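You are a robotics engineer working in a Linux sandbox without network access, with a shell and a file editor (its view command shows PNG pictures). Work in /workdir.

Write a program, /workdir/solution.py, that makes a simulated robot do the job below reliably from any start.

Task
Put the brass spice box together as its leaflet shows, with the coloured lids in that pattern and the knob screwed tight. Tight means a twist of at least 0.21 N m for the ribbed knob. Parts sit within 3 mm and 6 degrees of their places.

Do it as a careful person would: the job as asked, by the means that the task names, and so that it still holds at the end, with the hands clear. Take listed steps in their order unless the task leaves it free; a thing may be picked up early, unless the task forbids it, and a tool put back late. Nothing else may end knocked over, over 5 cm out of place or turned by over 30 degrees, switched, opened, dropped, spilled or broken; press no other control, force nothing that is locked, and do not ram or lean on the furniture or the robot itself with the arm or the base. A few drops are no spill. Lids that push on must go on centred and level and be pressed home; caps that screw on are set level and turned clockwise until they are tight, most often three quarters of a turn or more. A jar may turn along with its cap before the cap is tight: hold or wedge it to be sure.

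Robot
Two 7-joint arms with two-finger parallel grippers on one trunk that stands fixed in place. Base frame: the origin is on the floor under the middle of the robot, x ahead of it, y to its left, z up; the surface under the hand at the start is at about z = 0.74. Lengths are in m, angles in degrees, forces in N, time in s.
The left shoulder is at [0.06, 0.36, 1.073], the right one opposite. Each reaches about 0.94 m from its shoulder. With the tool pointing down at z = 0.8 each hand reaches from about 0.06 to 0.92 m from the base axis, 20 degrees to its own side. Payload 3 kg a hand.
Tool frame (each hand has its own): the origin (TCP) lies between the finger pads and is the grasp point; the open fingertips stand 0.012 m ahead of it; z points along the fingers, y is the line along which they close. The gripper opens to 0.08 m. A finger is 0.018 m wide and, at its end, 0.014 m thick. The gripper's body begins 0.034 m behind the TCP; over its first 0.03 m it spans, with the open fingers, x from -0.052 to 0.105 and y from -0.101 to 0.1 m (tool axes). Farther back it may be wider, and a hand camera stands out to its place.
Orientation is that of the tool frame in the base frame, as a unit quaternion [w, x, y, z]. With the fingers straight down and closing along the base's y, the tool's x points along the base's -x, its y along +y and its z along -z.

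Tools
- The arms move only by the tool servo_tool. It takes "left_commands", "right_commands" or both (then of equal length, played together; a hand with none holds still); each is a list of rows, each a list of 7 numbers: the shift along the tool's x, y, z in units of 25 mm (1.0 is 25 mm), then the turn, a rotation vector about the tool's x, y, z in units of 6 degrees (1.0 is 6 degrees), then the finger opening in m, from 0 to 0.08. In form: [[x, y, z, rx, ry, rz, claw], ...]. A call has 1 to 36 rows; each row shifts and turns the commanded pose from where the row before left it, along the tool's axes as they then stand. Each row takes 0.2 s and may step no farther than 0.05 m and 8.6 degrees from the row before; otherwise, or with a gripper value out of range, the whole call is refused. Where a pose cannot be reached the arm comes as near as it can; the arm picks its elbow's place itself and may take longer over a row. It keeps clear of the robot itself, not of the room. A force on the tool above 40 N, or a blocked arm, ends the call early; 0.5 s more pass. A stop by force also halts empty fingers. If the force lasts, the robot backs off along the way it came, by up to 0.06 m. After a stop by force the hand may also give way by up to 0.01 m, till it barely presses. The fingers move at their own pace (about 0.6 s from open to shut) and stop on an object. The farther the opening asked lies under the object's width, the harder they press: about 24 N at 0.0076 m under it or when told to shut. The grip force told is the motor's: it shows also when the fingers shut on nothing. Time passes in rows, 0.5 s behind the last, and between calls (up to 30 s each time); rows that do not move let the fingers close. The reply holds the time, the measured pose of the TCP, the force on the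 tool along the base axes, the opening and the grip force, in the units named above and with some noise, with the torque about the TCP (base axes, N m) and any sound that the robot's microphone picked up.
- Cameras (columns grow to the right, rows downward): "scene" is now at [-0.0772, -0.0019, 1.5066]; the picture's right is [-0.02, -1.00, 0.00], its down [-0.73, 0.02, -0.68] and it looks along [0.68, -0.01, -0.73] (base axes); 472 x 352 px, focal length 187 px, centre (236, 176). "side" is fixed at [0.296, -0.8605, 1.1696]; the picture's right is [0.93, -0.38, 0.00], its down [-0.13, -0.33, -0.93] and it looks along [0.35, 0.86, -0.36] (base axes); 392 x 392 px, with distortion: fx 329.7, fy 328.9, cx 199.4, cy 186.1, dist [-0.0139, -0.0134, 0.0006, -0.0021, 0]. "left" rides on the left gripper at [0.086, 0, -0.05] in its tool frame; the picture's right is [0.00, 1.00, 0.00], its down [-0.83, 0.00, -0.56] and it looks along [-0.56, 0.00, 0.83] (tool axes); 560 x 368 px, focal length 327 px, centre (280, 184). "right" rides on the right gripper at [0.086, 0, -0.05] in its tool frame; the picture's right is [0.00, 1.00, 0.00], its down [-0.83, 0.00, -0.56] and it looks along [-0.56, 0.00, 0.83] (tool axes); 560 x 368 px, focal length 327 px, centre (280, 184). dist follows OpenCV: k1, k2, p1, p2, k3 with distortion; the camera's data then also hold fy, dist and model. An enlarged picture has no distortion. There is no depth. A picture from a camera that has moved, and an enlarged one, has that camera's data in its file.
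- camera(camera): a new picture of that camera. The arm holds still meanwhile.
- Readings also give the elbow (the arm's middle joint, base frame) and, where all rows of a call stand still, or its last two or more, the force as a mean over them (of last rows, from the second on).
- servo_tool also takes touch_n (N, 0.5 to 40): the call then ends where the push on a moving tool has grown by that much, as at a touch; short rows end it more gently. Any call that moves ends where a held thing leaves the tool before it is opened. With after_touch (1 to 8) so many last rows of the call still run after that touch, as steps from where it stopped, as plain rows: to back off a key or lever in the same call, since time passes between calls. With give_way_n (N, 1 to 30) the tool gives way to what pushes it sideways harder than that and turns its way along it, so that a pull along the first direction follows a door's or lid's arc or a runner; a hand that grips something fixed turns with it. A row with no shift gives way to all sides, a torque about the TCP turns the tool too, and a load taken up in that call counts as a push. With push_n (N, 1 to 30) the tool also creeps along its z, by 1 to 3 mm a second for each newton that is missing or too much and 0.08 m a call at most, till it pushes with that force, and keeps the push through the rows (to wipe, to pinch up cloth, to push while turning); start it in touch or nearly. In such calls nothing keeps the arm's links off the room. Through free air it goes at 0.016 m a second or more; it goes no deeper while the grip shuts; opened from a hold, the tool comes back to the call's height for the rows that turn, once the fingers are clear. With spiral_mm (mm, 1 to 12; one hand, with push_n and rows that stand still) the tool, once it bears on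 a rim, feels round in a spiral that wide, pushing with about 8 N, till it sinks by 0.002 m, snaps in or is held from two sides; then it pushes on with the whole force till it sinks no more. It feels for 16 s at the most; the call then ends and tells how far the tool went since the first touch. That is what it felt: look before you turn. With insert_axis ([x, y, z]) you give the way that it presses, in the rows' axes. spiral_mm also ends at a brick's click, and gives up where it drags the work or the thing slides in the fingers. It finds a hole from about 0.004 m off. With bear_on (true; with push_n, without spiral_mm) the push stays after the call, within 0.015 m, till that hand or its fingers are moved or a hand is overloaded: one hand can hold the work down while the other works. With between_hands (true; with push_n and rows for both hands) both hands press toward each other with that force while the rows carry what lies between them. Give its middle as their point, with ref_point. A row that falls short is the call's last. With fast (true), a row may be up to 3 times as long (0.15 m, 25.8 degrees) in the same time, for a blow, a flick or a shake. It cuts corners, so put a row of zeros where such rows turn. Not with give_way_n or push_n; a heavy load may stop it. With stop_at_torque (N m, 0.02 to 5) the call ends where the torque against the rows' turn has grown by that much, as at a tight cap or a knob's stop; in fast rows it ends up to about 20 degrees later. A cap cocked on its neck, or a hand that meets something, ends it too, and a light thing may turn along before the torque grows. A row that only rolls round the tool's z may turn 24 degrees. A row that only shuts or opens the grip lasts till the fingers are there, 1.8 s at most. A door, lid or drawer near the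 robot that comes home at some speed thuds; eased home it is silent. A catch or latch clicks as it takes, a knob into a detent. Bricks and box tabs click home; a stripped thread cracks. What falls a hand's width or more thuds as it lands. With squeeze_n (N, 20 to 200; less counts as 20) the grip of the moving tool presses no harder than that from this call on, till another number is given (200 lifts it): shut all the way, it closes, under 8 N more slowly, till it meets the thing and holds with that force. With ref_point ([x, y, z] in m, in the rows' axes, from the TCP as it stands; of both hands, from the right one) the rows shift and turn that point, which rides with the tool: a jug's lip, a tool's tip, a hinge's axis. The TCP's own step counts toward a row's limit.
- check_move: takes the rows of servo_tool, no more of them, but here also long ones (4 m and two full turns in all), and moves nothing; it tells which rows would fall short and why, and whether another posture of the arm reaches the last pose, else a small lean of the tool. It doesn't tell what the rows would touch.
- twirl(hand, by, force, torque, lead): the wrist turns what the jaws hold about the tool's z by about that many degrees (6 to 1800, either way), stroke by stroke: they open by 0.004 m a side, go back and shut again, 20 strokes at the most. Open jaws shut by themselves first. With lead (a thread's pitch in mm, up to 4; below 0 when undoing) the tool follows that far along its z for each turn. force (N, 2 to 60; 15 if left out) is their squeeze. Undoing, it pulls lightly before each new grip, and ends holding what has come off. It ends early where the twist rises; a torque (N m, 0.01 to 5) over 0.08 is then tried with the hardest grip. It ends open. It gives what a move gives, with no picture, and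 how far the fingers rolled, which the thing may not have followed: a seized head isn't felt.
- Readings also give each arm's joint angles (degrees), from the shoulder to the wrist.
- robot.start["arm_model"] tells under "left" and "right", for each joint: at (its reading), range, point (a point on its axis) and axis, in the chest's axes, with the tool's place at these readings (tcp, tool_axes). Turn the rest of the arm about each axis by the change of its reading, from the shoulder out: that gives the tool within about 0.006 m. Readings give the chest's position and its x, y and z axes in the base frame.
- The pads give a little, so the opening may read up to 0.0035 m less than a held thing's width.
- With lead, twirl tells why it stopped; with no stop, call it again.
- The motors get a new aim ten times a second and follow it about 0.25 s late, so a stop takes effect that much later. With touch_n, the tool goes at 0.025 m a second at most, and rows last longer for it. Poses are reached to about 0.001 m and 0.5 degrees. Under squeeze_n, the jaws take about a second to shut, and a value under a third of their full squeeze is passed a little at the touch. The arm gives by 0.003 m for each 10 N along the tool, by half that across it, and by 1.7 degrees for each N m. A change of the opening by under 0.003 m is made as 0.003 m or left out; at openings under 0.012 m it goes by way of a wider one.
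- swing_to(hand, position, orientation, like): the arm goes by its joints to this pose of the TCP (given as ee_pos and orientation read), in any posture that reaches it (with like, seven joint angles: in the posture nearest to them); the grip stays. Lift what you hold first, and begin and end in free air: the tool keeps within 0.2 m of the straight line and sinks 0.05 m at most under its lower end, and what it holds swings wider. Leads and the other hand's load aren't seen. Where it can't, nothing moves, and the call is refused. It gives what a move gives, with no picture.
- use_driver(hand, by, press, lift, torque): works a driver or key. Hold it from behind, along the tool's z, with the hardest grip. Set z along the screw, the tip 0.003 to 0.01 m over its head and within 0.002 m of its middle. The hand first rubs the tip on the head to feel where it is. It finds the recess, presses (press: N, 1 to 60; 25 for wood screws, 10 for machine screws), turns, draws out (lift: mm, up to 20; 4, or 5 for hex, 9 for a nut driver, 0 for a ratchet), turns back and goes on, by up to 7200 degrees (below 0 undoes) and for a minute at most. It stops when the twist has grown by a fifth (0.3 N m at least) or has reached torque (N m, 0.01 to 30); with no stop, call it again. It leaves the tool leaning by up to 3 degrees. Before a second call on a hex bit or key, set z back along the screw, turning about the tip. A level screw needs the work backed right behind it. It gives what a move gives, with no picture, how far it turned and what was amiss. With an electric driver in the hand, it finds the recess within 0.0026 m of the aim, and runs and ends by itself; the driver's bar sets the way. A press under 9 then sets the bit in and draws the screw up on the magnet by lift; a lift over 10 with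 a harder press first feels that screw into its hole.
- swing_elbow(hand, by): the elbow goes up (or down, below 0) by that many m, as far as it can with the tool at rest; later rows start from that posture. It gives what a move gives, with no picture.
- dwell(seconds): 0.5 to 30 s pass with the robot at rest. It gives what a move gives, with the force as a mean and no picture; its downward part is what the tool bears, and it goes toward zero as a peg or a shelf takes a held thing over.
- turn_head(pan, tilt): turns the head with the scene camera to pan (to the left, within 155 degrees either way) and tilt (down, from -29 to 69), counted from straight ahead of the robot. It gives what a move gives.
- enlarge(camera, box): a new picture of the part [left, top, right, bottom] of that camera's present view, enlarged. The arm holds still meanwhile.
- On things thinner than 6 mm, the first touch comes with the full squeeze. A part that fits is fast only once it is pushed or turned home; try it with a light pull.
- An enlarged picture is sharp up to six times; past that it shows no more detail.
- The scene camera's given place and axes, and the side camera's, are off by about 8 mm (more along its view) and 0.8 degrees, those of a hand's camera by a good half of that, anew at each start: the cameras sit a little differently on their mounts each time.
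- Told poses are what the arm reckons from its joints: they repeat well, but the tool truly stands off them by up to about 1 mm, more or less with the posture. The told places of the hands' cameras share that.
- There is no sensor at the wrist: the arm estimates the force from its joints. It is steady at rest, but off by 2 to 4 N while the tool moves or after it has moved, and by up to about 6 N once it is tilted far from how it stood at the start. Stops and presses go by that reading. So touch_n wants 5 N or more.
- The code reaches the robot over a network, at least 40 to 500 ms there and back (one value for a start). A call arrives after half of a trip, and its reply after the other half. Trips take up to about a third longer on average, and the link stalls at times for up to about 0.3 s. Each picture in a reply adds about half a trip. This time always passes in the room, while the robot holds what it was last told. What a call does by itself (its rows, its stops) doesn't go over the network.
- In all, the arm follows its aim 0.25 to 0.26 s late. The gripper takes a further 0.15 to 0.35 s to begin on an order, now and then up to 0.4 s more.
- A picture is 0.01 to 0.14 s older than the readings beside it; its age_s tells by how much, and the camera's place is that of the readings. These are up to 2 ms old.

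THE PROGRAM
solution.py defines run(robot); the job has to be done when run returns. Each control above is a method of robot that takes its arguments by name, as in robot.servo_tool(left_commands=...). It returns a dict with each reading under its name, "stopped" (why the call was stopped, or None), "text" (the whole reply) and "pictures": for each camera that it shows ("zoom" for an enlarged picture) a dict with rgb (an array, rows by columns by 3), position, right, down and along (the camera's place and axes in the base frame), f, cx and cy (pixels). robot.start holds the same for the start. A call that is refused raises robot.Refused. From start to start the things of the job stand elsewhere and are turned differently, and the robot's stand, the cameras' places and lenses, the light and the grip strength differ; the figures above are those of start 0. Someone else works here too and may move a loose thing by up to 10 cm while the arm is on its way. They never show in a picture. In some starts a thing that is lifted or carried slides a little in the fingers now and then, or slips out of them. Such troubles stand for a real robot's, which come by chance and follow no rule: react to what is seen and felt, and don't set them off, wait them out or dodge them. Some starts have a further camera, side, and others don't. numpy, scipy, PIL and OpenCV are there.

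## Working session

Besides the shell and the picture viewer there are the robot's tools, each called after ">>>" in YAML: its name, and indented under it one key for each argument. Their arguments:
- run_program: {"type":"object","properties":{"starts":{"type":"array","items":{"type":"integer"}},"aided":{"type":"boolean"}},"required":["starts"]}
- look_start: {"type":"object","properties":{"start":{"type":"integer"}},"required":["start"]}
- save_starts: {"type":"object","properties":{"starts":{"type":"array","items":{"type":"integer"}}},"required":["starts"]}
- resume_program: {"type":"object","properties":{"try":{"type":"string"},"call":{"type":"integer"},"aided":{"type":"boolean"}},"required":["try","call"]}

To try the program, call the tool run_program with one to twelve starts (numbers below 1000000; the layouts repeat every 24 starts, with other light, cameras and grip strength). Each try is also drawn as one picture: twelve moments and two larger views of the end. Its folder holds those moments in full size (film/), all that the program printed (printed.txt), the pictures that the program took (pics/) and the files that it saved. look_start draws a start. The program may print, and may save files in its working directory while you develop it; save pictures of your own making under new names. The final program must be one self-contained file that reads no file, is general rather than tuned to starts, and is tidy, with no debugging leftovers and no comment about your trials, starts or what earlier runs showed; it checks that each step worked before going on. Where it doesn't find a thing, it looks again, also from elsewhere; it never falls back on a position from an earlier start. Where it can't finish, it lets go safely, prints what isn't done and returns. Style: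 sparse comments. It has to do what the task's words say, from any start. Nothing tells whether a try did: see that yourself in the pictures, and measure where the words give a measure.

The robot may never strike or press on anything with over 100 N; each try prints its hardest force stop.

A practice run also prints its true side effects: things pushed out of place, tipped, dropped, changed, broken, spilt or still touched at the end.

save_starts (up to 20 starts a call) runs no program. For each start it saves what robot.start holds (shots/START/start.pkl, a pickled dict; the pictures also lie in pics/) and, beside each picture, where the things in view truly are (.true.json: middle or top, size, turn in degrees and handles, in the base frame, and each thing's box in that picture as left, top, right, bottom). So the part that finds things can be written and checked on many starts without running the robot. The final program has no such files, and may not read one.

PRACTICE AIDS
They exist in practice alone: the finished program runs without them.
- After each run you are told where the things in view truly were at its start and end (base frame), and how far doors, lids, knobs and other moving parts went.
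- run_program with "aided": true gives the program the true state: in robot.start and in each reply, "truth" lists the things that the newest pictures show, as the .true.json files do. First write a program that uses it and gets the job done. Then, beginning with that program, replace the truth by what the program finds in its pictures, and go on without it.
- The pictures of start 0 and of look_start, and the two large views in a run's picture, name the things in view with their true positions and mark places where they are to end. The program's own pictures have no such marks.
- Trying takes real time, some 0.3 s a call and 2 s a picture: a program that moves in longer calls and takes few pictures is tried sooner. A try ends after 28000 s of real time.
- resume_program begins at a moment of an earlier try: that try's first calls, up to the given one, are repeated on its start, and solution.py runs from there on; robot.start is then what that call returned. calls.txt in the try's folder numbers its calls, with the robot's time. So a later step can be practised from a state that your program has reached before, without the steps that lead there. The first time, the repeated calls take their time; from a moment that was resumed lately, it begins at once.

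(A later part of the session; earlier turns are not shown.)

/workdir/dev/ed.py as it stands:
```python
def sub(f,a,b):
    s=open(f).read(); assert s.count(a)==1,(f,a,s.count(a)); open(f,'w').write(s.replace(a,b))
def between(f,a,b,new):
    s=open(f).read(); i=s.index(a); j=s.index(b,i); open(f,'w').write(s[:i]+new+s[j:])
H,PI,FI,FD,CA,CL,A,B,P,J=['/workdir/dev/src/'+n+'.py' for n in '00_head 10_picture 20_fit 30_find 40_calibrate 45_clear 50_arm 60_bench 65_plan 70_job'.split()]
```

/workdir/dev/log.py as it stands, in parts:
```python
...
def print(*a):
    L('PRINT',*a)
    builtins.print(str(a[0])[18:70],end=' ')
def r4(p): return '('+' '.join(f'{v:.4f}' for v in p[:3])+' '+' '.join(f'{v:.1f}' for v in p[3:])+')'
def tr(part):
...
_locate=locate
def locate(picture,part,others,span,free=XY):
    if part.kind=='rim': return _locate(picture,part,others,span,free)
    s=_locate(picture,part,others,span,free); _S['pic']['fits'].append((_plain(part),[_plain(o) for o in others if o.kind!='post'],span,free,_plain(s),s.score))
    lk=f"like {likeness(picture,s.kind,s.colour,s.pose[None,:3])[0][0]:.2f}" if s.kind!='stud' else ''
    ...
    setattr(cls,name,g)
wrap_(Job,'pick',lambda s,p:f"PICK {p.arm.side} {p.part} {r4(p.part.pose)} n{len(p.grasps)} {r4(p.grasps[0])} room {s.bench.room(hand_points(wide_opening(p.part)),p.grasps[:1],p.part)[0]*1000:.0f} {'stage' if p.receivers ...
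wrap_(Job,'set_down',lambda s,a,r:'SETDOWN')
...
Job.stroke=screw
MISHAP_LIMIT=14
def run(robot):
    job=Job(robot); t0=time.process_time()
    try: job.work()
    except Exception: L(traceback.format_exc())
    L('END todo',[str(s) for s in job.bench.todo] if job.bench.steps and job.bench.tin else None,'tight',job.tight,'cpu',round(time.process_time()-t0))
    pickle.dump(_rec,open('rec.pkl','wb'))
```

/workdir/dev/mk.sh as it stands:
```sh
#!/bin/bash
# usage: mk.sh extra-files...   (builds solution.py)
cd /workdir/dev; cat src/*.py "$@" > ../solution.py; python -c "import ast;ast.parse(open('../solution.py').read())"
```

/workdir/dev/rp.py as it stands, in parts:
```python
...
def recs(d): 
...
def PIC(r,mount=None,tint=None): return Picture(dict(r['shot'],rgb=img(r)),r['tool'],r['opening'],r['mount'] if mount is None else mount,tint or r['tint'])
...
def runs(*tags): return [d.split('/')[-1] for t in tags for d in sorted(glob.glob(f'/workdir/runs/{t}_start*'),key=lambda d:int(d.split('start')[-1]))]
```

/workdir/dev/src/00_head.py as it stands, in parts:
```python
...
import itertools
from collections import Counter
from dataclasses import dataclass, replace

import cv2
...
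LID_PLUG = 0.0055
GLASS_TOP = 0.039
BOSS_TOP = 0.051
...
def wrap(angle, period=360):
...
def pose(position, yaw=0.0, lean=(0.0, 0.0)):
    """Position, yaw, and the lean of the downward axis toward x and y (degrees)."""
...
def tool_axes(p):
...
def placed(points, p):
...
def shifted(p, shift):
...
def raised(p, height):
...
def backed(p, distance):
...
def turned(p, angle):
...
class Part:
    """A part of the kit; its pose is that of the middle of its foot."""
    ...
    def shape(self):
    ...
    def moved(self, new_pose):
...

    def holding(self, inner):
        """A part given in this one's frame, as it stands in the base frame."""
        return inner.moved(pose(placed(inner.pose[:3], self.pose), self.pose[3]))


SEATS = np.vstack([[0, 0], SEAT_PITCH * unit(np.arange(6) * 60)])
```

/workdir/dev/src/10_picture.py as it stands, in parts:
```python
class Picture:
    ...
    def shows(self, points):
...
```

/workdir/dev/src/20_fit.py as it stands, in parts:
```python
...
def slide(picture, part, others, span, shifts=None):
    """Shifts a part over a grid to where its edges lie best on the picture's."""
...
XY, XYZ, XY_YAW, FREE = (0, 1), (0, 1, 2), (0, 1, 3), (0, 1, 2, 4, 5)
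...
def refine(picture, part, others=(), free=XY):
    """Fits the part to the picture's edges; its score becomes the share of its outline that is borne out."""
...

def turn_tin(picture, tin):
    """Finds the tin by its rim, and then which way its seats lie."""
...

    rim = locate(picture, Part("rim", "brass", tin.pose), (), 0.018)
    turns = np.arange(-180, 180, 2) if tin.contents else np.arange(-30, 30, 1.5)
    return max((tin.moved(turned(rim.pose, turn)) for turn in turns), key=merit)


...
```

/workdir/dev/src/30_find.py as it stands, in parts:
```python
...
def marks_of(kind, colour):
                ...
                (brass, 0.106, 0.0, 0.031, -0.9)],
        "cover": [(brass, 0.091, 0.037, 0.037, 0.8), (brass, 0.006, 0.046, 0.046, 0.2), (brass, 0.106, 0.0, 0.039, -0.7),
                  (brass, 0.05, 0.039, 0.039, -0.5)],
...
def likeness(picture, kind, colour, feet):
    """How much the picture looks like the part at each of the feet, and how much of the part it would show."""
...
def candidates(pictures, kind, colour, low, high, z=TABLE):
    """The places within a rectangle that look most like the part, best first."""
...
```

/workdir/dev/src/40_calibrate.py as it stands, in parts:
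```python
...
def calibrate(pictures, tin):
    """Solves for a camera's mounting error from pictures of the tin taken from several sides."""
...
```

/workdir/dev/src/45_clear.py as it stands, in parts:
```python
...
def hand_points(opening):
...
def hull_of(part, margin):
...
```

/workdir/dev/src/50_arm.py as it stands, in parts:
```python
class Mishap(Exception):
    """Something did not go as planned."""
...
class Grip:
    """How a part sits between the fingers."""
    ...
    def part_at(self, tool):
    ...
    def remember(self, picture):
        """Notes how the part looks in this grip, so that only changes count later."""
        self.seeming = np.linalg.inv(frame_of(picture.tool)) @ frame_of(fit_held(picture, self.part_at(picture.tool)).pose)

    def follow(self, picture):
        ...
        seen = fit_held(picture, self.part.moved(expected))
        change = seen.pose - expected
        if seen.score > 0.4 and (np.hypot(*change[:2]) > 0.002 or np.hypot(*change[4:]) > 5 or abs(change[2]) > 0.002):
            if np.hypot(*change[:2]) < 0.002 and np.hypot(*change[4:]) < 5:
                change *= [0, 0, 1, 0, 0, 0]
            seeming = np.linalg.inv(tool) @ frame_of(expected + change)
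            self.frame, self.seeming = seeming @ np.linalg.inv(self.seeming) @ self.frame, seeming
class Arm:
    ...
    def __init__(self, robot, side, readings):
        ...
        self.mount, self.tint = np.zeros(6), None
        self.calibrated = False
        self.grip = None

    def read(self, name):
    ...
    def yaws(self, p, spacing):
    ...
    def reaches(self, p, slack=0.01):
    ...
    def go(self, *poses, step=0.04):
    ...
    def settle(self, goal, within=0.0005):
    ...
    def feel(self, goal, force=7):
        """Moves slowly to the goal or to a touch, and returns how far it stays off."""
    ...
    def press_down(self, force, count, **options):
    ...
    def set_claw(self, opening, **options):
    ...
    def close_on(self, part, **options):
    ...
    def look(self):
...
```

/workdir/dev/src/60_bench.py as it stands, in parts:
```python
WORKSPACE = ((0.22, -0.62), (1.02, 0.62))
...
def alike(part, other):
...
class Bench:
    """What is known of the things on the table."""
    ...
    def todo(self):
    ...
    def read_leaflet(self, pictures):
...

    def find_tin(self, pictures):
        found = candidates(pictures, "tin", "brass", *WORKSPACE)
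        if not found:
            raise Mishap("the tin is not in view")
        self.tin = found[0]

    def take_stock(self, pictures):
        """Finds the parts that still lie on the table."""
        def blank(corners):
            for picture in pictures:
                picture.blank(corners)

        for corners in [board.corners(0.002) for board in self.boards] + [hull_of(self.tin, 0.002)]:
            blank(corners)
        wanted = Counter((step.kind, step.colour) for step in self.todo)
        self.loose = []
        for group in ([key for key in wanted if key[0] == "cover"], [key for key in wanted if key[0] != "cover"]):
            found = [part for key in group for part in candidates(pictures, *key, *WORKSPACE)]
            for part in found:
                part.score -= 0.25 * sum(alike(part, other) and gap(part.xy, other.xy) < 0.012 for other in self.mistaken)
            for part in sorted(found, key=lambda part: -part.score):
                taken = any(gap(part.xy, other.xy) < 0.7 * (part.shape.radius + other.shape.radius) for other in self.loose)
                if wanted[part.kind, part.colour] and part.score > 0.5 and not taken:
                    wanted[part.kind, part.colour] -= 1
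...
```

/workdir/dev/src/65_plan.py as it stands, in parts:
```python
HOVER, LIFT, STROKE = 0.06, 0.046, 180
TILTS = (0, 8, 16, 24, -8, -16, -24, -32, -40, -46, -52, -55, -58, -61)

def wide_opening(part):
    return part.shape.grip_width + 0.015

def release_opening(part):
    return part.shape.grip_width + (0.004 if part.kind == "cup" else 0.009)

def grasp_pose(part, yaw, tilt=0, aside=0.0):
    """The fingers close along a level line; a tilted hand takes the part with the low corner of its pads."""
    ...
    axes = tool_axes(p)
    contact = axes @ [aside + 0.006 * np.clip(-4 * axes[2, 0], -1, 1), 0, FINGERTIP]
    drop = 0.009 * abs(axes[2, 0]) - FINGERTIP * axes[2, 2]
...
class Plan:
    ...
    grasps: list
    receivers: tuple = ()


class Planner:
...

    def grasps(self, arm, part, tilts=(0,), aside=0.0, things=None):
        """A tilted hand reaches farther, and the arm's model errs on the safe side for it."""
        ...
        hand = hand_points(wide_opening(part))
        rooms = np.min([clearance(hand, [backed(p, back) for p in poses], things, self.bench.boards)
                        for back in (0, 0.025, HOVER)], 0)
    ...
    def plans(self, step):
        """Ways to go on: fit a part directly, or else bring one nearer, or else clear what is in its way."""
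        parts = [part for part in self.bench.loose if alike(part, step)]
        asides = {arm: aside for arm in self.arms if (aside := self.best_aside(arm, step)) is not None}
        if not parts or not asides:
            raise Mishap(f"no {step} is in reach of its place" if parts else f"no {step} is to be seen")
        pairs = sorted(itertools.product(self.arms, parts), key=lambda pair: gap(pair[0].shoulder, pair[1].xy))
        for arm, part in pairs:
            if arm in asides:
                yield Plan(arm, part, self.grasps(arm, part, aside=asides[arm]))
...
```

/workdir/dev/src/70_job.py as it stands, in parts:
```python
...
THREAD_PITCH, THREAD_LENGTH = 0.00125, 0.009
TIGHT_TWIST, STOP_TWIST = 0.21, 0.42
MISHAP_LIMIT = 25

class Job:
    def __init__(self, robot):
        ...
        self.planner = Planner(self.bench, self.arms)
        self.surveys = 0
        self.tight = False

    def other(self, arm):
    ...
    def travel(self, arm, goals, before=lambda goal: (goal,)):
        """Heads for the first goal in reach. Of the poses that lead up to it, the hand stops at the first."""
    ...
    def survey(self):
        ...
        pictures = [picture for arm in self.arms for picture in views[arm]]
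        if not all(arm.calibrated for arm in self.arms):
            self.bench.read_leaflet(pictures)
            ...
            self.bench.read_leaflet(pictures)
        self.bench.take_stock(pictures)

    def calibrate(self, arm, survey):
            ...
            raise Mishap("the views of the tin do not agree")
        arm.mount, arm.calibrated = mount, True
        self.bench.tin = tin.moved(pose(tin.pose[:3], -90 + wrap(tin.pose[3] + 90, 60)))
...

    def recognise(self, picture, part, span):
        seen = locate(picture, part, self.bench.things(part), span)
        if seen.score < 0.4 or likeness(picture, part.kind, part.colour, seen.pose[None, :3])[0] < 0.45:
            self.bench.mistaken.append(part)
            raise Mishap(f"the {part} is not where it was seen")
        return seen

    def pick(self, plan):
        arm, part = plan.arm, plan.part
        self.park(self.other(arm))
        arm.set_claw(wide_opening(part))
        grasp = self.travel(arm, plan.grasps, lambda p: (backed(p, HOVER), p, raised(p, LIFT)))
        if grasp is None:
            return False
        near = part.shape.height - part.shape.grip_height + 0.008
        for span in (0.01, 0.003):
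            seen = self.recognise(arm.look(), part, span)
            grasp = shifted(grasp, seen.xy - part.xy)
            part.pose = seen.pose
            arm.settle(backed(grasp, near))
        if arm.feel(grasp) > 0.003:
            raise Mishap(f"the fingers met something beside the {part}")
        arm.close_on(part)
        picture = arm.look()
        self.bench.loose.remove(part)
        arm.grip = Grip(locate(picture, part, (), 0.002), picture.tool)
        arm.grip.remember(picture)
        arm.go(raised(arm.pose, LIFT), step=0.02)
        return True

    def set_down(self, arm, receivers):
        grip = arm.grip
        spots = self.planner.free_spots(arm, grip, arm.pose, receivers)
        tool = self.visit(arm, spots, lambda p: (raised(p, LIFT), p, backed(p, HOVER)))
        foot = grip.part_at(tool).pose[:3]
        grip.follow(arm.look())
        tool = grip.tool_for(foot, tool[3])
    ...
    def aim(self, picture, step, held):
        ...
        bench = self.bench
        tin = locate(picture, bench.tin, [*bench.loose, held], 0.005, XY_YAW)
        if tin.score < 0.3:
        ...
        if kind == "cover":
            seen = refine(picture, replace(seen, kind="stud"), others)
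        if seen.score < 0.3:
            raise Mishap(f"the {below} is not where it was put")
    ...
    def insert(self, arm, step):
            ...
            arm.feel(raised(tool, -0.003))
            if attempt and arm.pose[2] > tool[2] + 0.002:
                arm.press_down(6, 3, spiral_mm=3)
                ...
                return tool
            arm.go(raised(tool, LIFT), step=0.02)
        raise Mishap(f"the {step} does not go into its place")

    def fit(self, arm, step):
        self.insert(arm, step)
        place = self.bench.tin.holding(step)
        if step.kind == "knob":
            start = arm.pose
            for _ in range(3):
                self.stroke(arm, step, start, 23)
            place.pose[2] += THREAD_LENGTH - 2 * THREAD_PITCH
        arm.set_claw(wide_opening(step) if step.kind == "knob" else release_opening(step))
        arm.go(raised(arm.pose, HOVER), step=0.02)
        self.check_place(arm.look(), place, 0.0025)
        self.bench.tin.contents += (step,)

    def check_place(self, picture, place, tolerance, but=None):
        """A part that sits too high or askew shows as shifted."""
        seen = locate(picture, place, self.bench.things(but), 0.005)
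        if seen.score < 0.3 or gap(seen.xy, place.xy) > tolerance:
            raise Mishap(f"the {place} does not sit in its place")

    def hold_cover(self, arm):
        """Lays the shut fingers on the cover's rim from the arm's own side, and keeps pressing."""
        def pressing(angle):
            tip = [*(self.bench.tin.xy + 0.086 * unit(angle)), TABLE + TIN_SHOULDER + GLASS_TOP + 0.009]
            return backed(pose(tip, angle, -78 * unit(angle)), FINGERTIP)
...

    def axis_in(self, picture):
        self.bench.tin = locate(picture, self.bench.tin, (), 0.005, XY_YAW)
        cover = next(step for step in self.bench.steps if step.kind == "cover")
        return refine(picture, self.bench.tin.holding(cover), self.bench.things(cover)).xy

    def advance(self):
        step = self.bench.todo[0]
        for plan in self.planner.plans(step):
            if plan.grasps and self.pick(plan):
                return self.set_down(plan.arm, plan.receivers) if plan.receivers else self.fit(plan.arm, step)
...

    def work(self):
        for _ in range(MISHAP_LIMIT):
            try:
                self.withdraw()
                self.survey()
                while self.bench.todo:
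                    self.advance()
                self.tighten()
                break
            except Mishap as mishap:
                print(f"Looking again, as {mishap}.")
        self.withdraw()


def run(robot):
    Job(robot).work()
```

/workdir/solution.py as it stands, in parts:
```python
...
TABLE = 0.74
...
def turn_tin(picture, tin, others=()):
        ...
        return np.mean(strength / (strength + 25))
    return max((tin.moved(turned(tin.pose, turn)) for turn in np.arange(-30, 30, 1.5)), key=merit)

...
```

```bash
cd /workdir/dev; cp -r src /tmp/src_019; python - <<'E'
from ed import *
sub(H,"GLASS_TOP = 0.039","GLASS_TOP = 0.0386")
sub(H,"from collections import Counter\n","from collections import Counter\nfrom contextlib import suppress\n")
sub(H,'''    def holding(self, inner):''','''    def at(self, xy):
        return self.moved([*xy, *self.pose[2:]])

    def holding(self, inner):''')
sub(H,'''        return inner.moved(pose(placed(inner.pose[:3], self.pose), self.pose[3]))
''','''        return inner.moved(pose(placed(inner.pose[:3], self.pose), self.pose[3]))

    def outermost(self):
        """The ring that stands out when looking at the tin: its own rim or its cover."""
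        covers = [self.holding(inner) for inner in self.contents if inner.kind == "cover"]
        return covers[0] if covers else Part("rim", "brass", self.pose)
''')
between(FI,"def locate(","def turn_tin",'''def locate(picture, part, others, span):
    free = {"tin": XY_YAW, "cover": XYZ}.get(part.kind, XY)
    return refine(picture, refine(picture, slide(picture, part, others, span), others, free), others, free)


''')
sub(FI,'''    rim = locate(picture, Part("rim", "brass", tin.pose), (), 0.018)
''','''    tin = tin.at(locate(picture, tin.outermost(), (), 0.018).xy)
''')
sub(FI,"tin.moved(turned(rim.pose, turn))","tin.moved(turned(tin.pose, turn))")

between(A,"        change = seen.pose - expected","            seeming = np",'''        change = seen.pose - expected
        swung = np.hypot(*change[:2]) > 0.003 or np.hypot(*change[4:]) > 7
        if seen.score > 0.4 and (swung or abs(change[2]) > 0.002):
            change *= [swung, swung, 1, 0, swung, swung]
''')

between(B,"    def find_tin","    def take_stock",'''    def find_tin(self, pictures):
        found = candidates(pictures, "tin", "brass", *WORKSPACE)
        if not found:
            raise Mishap("the tin is not in view")
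        self.tin = found[0]

    def follow_tin(self, pictures):
        """Makes sure of the tin's pose, and finds it again if it was moved."""
        def best_view(tin):
            return max(pictures, key=lambda p: p.shows(hull_of(tin, 0)).mean() - np.linalg.norm(p.eye - tin.pose[:3]))

        fits = [locate(best_view(self.tin), self.tin, (), 0.004)]
        if fits[0].score < 0.45:
            top = self.tin.outermost()
            found = candidates(pictures, top.kind, "brass", top.xy - 0.15, top.xy + 0.15, top.pose[2])
            for tin in [self.tin] + [self.tin.at(spot.xy) for spot in found[:3]]:
                fits.append(locate(best_view(tin), turn_tin(best_view(tin), tin), (), 0.003))
        best = max(fits, key=lambda tin: tin.score + 0.05 * (tin is fits[0]))
        if best.score < 0.3:
            raise Mishap("the tin is not in view")
        self.tin = best

''')
between(B,"            for part in found:","                taken =",'''            for part in sorted(found, key=lambda part: 0.25 * self.strikes(part) - part.score):
''')
sub(B,"    def take_stock",'''    def strikes(self, part):
        return sum(alike(part, other) and gap(part.xy, other.xy) < 0.012 for other in self.mistaken)

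    def take_stock''')
sub(FD,'''        "cover": [(brass, 0.091''','''        "rim": [(brass, 0.092, 0.028, 0.028, 1.0), (brass, 0.106, 0.0, 0.031, -0.9)],
        "cover": [(brass, 0.091''')

between(P,"def wide_opening","def release_opening",'''def wide_opening(part, across=0.0):
    return part.shape.grip_width + 0.015 + 2 * abs(across)


''')
sub(P,"def grasp_pose(part, yaw, tilt=0, aside=0.0):","def grasp_pose(part, yaw, tilt=0, aside=0.0, across=0.0):")
sub(P,"-1, 1), 0, FINGERTIP]","-1, 1), across, FINGERTIP]")
sub(P,"    receivers: tuple = ()\n","    receivers: tuple = ()\n    across: float = 0.0\n")
between(P,"    def grasps(","        rooms = np.min",'''    def grasps(self, arm, part, tilts=(0,), aside=0.0, across=0.0, things=None):
        """A tilted hand reaches farther, and the arm's model errs on the safe side for it."""
        poses = [grasp_pose(part, yaw, tilt, aside, across)
                 for tilt in tilts for yaw in arm.yaws(part.pose, 7.5 - abs(tilt) / 12)]
        poses = [p for p in poses if arm.reaches(p, 0.01 - 0.0003 * np.hypot(*p[4:]))]
        things = self.bench.things(part) if things is None else things
        hand = hand_points(wide_opening(part, across))
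''')
between(P,'        """Ways to go on','        parts = [part for','''        """Ways to go on: fit a part directly, or else bring one nearer, or else clear what is in its way.

        A part at the edge of reach is taken off the middle, so that one finger draws it in as the jaws close.
        """
''')
between(P,"        for arm, part in pairs:\n            yield Plan(arm, part, self.grasps(arm, part, TILTS), tuple(asides))","        for arm, part in pairs:\n            fixed",'''        spare = (0.08 - wide_opening(step)) / 2
        for across, (arm, part) in itertools.product(spare * np.array([0, 0.5, -0.5, 1, -1]), pairs):
            yield Plan(arm, part, self.grasps(arm, part, TILTS, across=across), tuple(asides), across)
''')

between(J,"        if not all(arm.calibrated for arm in self.arms):","        self.bench.take_stock",'''        if self.calibrated:
            self.bench.follow_tin(pictures)
        else:
            self.bench.read_leaflet(pictures)
            self.bench.find_tin(pictures)
            for arm in reversed(self.arms):
                self.calibrate(arm, views[arm])
            self.bench.read_leaflet(pictures)
            self.calibrated = True
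''')
sub(J,"        self.tight = False\n","        self.calibrated = self.tight = False\n")
sub(J,"arm.mount, arm.calibrated = mount, True","arm.mount = mount")
sub(A,"        self.calibrated = False\n","")
between(J,"    def recognise","    def set_down",'''    def recognise(self, picture, part, span):
        seen = locate(picture, part, self.bench.things(part), span)
        colours = likeness(picture, part.kind, part.colour, seen.pose[None, :3])[0]
        if seen.score < 0.38 or colours < (0.25 if part.kind == "cover" else 0.45):
            self.bench.mistaken.append(part)
            raise Mishap(f"the {part} is not where it was seen")
        return seen

    def pick(self, plan):
        arm = plan.arm
        self.park(self.other(arm))
        arm.set_claw(wide_opening(plan.part, plan.across))
        grasp = self.travel(arm, plan.grasps, lambda p: (backed(p, HOVER), p, raised(p, LIFT)))
        if grasp is not None:
            self.take(arm, plan.part, grasp)
        return grasp is not None

    def take(self, arm, part, grasp):
        """From above the part, closes in on it, grips it and lifts it."""
        near = part.shape.height - part.shape.grip_height + 0.008
        for span in (0.01, 0.003):
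            shift = self.recognise(arm.look(), part, span).xy - part.xy
            grasp, part.pose = shifted(grasp, shift), shifted(part.pose, shift)
            arm.settle(backed(grasp, near))
        if arm.feel(grasp) > 0.003:
            raise Mishap(f"the fingers met something beside the {part}")
        arm.close_on(part)
        picture = arm.look()
        self.bench.loose = [other for other in self.bench.loose if other is not part]
        closing = tool_axes(picture.tool)[:2, 1]
        centred = part.at(part.xy + closing * ((picture.tool[:2] - part.xy) @ closing))
        arm.grip = Grip(part.at(locate(picture, centred, (), 0.003).xy), picture.tool)
        arm.grip.remember(picture)
        arm.go(raised(arm.pose, LIFT), step=0.02)

''')
sub(J,"[*bench.loose, held], 0.005, XY_YAW)","[*bench.loose, held], 0.005)")
sub(J,"self.bench.tin, (), 0.005, XY_YAW)","self.bench.tin, (), 0.005)")
sub(J,"self.bench.things(cover)).xy","self.bench.things(cover), XYZ).xy")
sub(J,'''            seen = refine(picture, replace(seen, kind="stud"), others)
''','''            seen = refine(picture, replace(seen, kind="stud"), others)
''')
between(J,"            if attempt and arm.pose[2]","            arm.go(raised(tool, LIFT)",'''            if attempt and arm.pose[2] > tool[2] + SEATED:
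                arm.press_down(6, 3, spiral_mm=3)
            if arm.pose[2] < tool[2] + SEATED:
                return tool
''')
between(J,"    def fit(self","    def hold_cover",'''    def fit(self, arm, step):
        for _ in range(3):
            tool = self.insert(arm, step)
            place = step.moved(pose(arm.grip.part_at(tool).pose[:3]))
            if step.kind == "knob":
                start = arm.pose
                for _ in range(3):
                    self.stroke(arm, step, start, 23)
                place.pose[2] -= 1.5 * THREAD_PITCH
            arm.set_claw(wide_opening(step) if step.kind == "knob" else release_opening(step))
            arm.go(raised(arm.pose, HOVER), step=0.02)
            if self.sits(arm.look(), place):
                self.bench.tin.contents += (step,)
                return
            self.take(arm, place, tool)
        raise Mishap(f"the {step} does not stay in its place")

    def sits(self, picture, place, but=None):
        """A part that sits too high or askew shows as shifted."""
        seen = locate(picture, place, self.bench.things(but), 0.005)
        return seen.score > 0.35 and gap(seen.xy, place.xy) < 0.003 and seen.pose[2] < place.pose[2] + 0.004

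''')
between(J,"        picture = arm.look()\n        self.check_place","    def axis_in",'''        picture = arm.look()
        if not self.sits(picture, bench.tin.holding(knob).at(self.axis_in(picture)), knob):
            raise Mishap("the knob does not sit on its washer")
        self.tight = True

''')
sub(J,"MISHAP_LIMIT = 25","SEATED = 0.003\nMISHAP_LIMIT, PICK_LIMIT = 25, 70")
sub(J,"        self.surveys = 0\n","        self.surveys = self.picks = 0\n")
sub(J,'''        step = self.bench.todo[0]
''','''        step = self.bench.todo[0]
        self.picks += 1
''')
s=open(J).read(); s=s[:s.index("    def work(self)")]+'''    def work(self):
        for _ in range(MISHAP_LIMIT):
            try:
                self.withdraw()
                self.survey()
                while self.bench.todo and self.picks < PICK_LIMIT:
                    self.advance()
                if not self.bench.todo:
                    self.tighten()
                return
            except Mishap as mishap:
                print(f"Looking again, as {mishap}.")

    def finish(self):
        for _ in range(2):
            with suppress(Mishap):
                self.withdraw()
        for arm in self.arms:
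            if arm.grip:
                with suppress(Mishap):
                    arm.feel(raised(arm.pose, TABLE - arm.grip.part_at(arm.pose).pose[2]))
                    arm.set_claw(release_opening(arm.grip.part))
                    arm.go(raised(arm.pose, HOVER), step=0.02)
        if self.tight:
            print("The spice box is put together and its knob is tight.")
        else:
            left = ", ".join(map(str, self.bench.todo)) if self.calibrated else "all parts"
            print(f"Not done: {'fitting ' + left + '; ' if left else ''}tightening the knob.")


def run(robot):
    job = Job(robot)
    try:
        job.work()
    finally:
        job.finish()
'''
open(J,'w').write(s)
L='/workdir/dev/log.py'
sub(L,"def locate(picture,part,others,span,free=XY):\n    if part.kind=='rim': return _locate(picture,part,others,span,free)\n    s=_locate(picture,part,others,span,free);","def locate(picture,part,others,span,free=None):\n    if part.kind=='rim': return _locate(picture,part,others,span)\n    s=_locate(picture,part,others,span);")
sub(L,"    try: job.work()\n    except Exception: L(traceback.format_exc())\n","    for f in (job.work,job.finish):\n        try: f()\n        except Exception: L(traceback.format_exc())\n")
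sub(L,"hand_points(wide_opening(p.part)),p.grasps[:1],p.part)[0]*1000:.0f} {'stage' if p.receivers else ''}","hand_points(wide_opening(p.part,p.across)),p.grasps[:1],p.part)[0]*1000:.0f} {'stage %.3f'%p.across if p.receivers else ''}")
sub(L,"    builtins.print(str(a[0])[18:70],end=' ')\n","")
sub(L,"MISHAP_LIMIT=14","MISHAP_LIMIT=12")
E
./mk.sh log.py; cat > t_a.py <<'E'
from rp import *
# follow_tin offline: later surveys, tin displaced
import re
for d in runs('019')[:8]:
    R=recs(d); ls=open(f'/workdir/runs/{d}/log.txt').read().split('\n')
    ns=[int(l[1:].split()[0]) for l in ls if 'SURVEY' in l][1:]
    for n in ns[:1]+ns[-1:]:
        i=max(k for k,r in enumerate(R) if r['n']<=n)
        tins=[f[4] for r in R[:i] for f in r['fits'] if f[4][0]=='tin']
        if not tins: continue
        tin=part(tins[-1]); later=[f[0] for r in R[i:] for f in r['fits'] if f[0][0]=='tin']
        if later: tin=part(later[0])
        ps=[PIC(r) for r in R[i-5:i+1]]
        o=[]
        for off in ([0,0,0,0],[0.07,-0.05,0,25],[-0.01,0.008,0,-10]):
            b=Bench(); b.tin=tin.moved(shifted(tin.pose,off)); t=time.time()
            try: b.follow_tin(ps); o.append(f"{np.round((b.tin.xy-tin.xy)*1000,1)} {wrap(b.tin.pose[3]-tin.pose[3]):.1f} s{b.tin.score:.2f} {time.time()-t:.1f}s")
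            except Mishap as e: o.append(str(e))
        print(d[4:],n,len(tin.contents),' | '.join(o))
E
python t_a.py
```

```text
start0 347 10 [-1.3 -1.3] 0.1 s0.78 0.2s | [-1.4 -1.3] 0.1 s0.79 6.1s | [-1.3 -1.3] 0.1 s0.79 6.2s
start0 701 10 [-1.3 -1.1] 0.1 s0.74 0.2s | [-1.3 -1.1] 0.1 s0.76 6.1s | [-1.3 -1.1] 0.1 s0.75 6.2s
start2 151 1 [ 0.  -0.7] 0.4 s0.56 0.1s | [ 1.2 -0.5] -1.1 s0.54 1.8s | [ 0.5 -0.1] -117.9 s0.52 1.7s
start2 765 13 [-1.  -3.5] 0.8 s0.62 0.2s | [-1.  -3.5] 0.9 s0.62 8.7s | [-1.  -3.5] -59.3 s0.63 8.6s
start6 164 2 [-0.3  0.5] -0.0 s0.78 0.1s | [-0.3  0.5] -0.0 s0.78 2.0s | [-0.3  0.5] -0.0 s0.78 2.0s
start6 533 5 [ 0.3 -0.1] 0.2 s0.76 0.1s | [ 0.4 -0.1] 60.1 s0.76 3.1s | [ 0.4 -0.1] 60.1 s0.76 3.1s
start9 165 2 [0.4 0.8] -0.4 s0.78 0.1s | [0.4 0.8] -0.4 s0.77 2.0s | [0.4 0.8] -0.4 s0.77 1.9s
start9 766 13 [-0.1  0.3] 0.3 s0.76 0.2s | [-0.1  0.4] -179.6 s0.77 8.6s | [-0.1  0.4] -179.6 s0.78 9.0s
start10 481 13 [-0.1  0.3] 0.7 s0.74 0.2s | [-0.1  0.2] -59.3 s0.75 9.3s | [-0.1  0.2] -59.3 s0.76 9.1s
start10 754 13 [-0.5  0.4] 0.7 s0.72 0.2s | [-0.5  0.4] -59.2 s0.74 9.1s | [-0.5  0.4] -59.2 s0.74 8.9s
start16 170 3 [-0.1 -0. ] -0.1 s0.85 0.1s | [-0.1 -0. ] -0.2 s0.84 2.3s | [-0.1 -0. ] -0.1 s0.84 2.3s
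start16 654 11 [ 1.2 -2.7] -0.2 s0.78 0.2s | [ 1.2 -2.7] 59.8 s0.79 6.8s | [ 1.2 -2.7] -0.2 s0.77 6.8s
start21 278 8 [-0.3  0. ] -0.2 s0.74 0.1s | [-0.3 -0. ] 179.9 s0.73 4.6s | [-0.3 -0. ] 179.8 s0.74 4.7s
start21 618 10 [ 0.3 -0.2] 0.0 s0.68 0.2s | [ 0.3 -0.2] 0.0 s0.68 6.3s | [ 0.3 -0.2] 60.0 s0.69 6.4s
```

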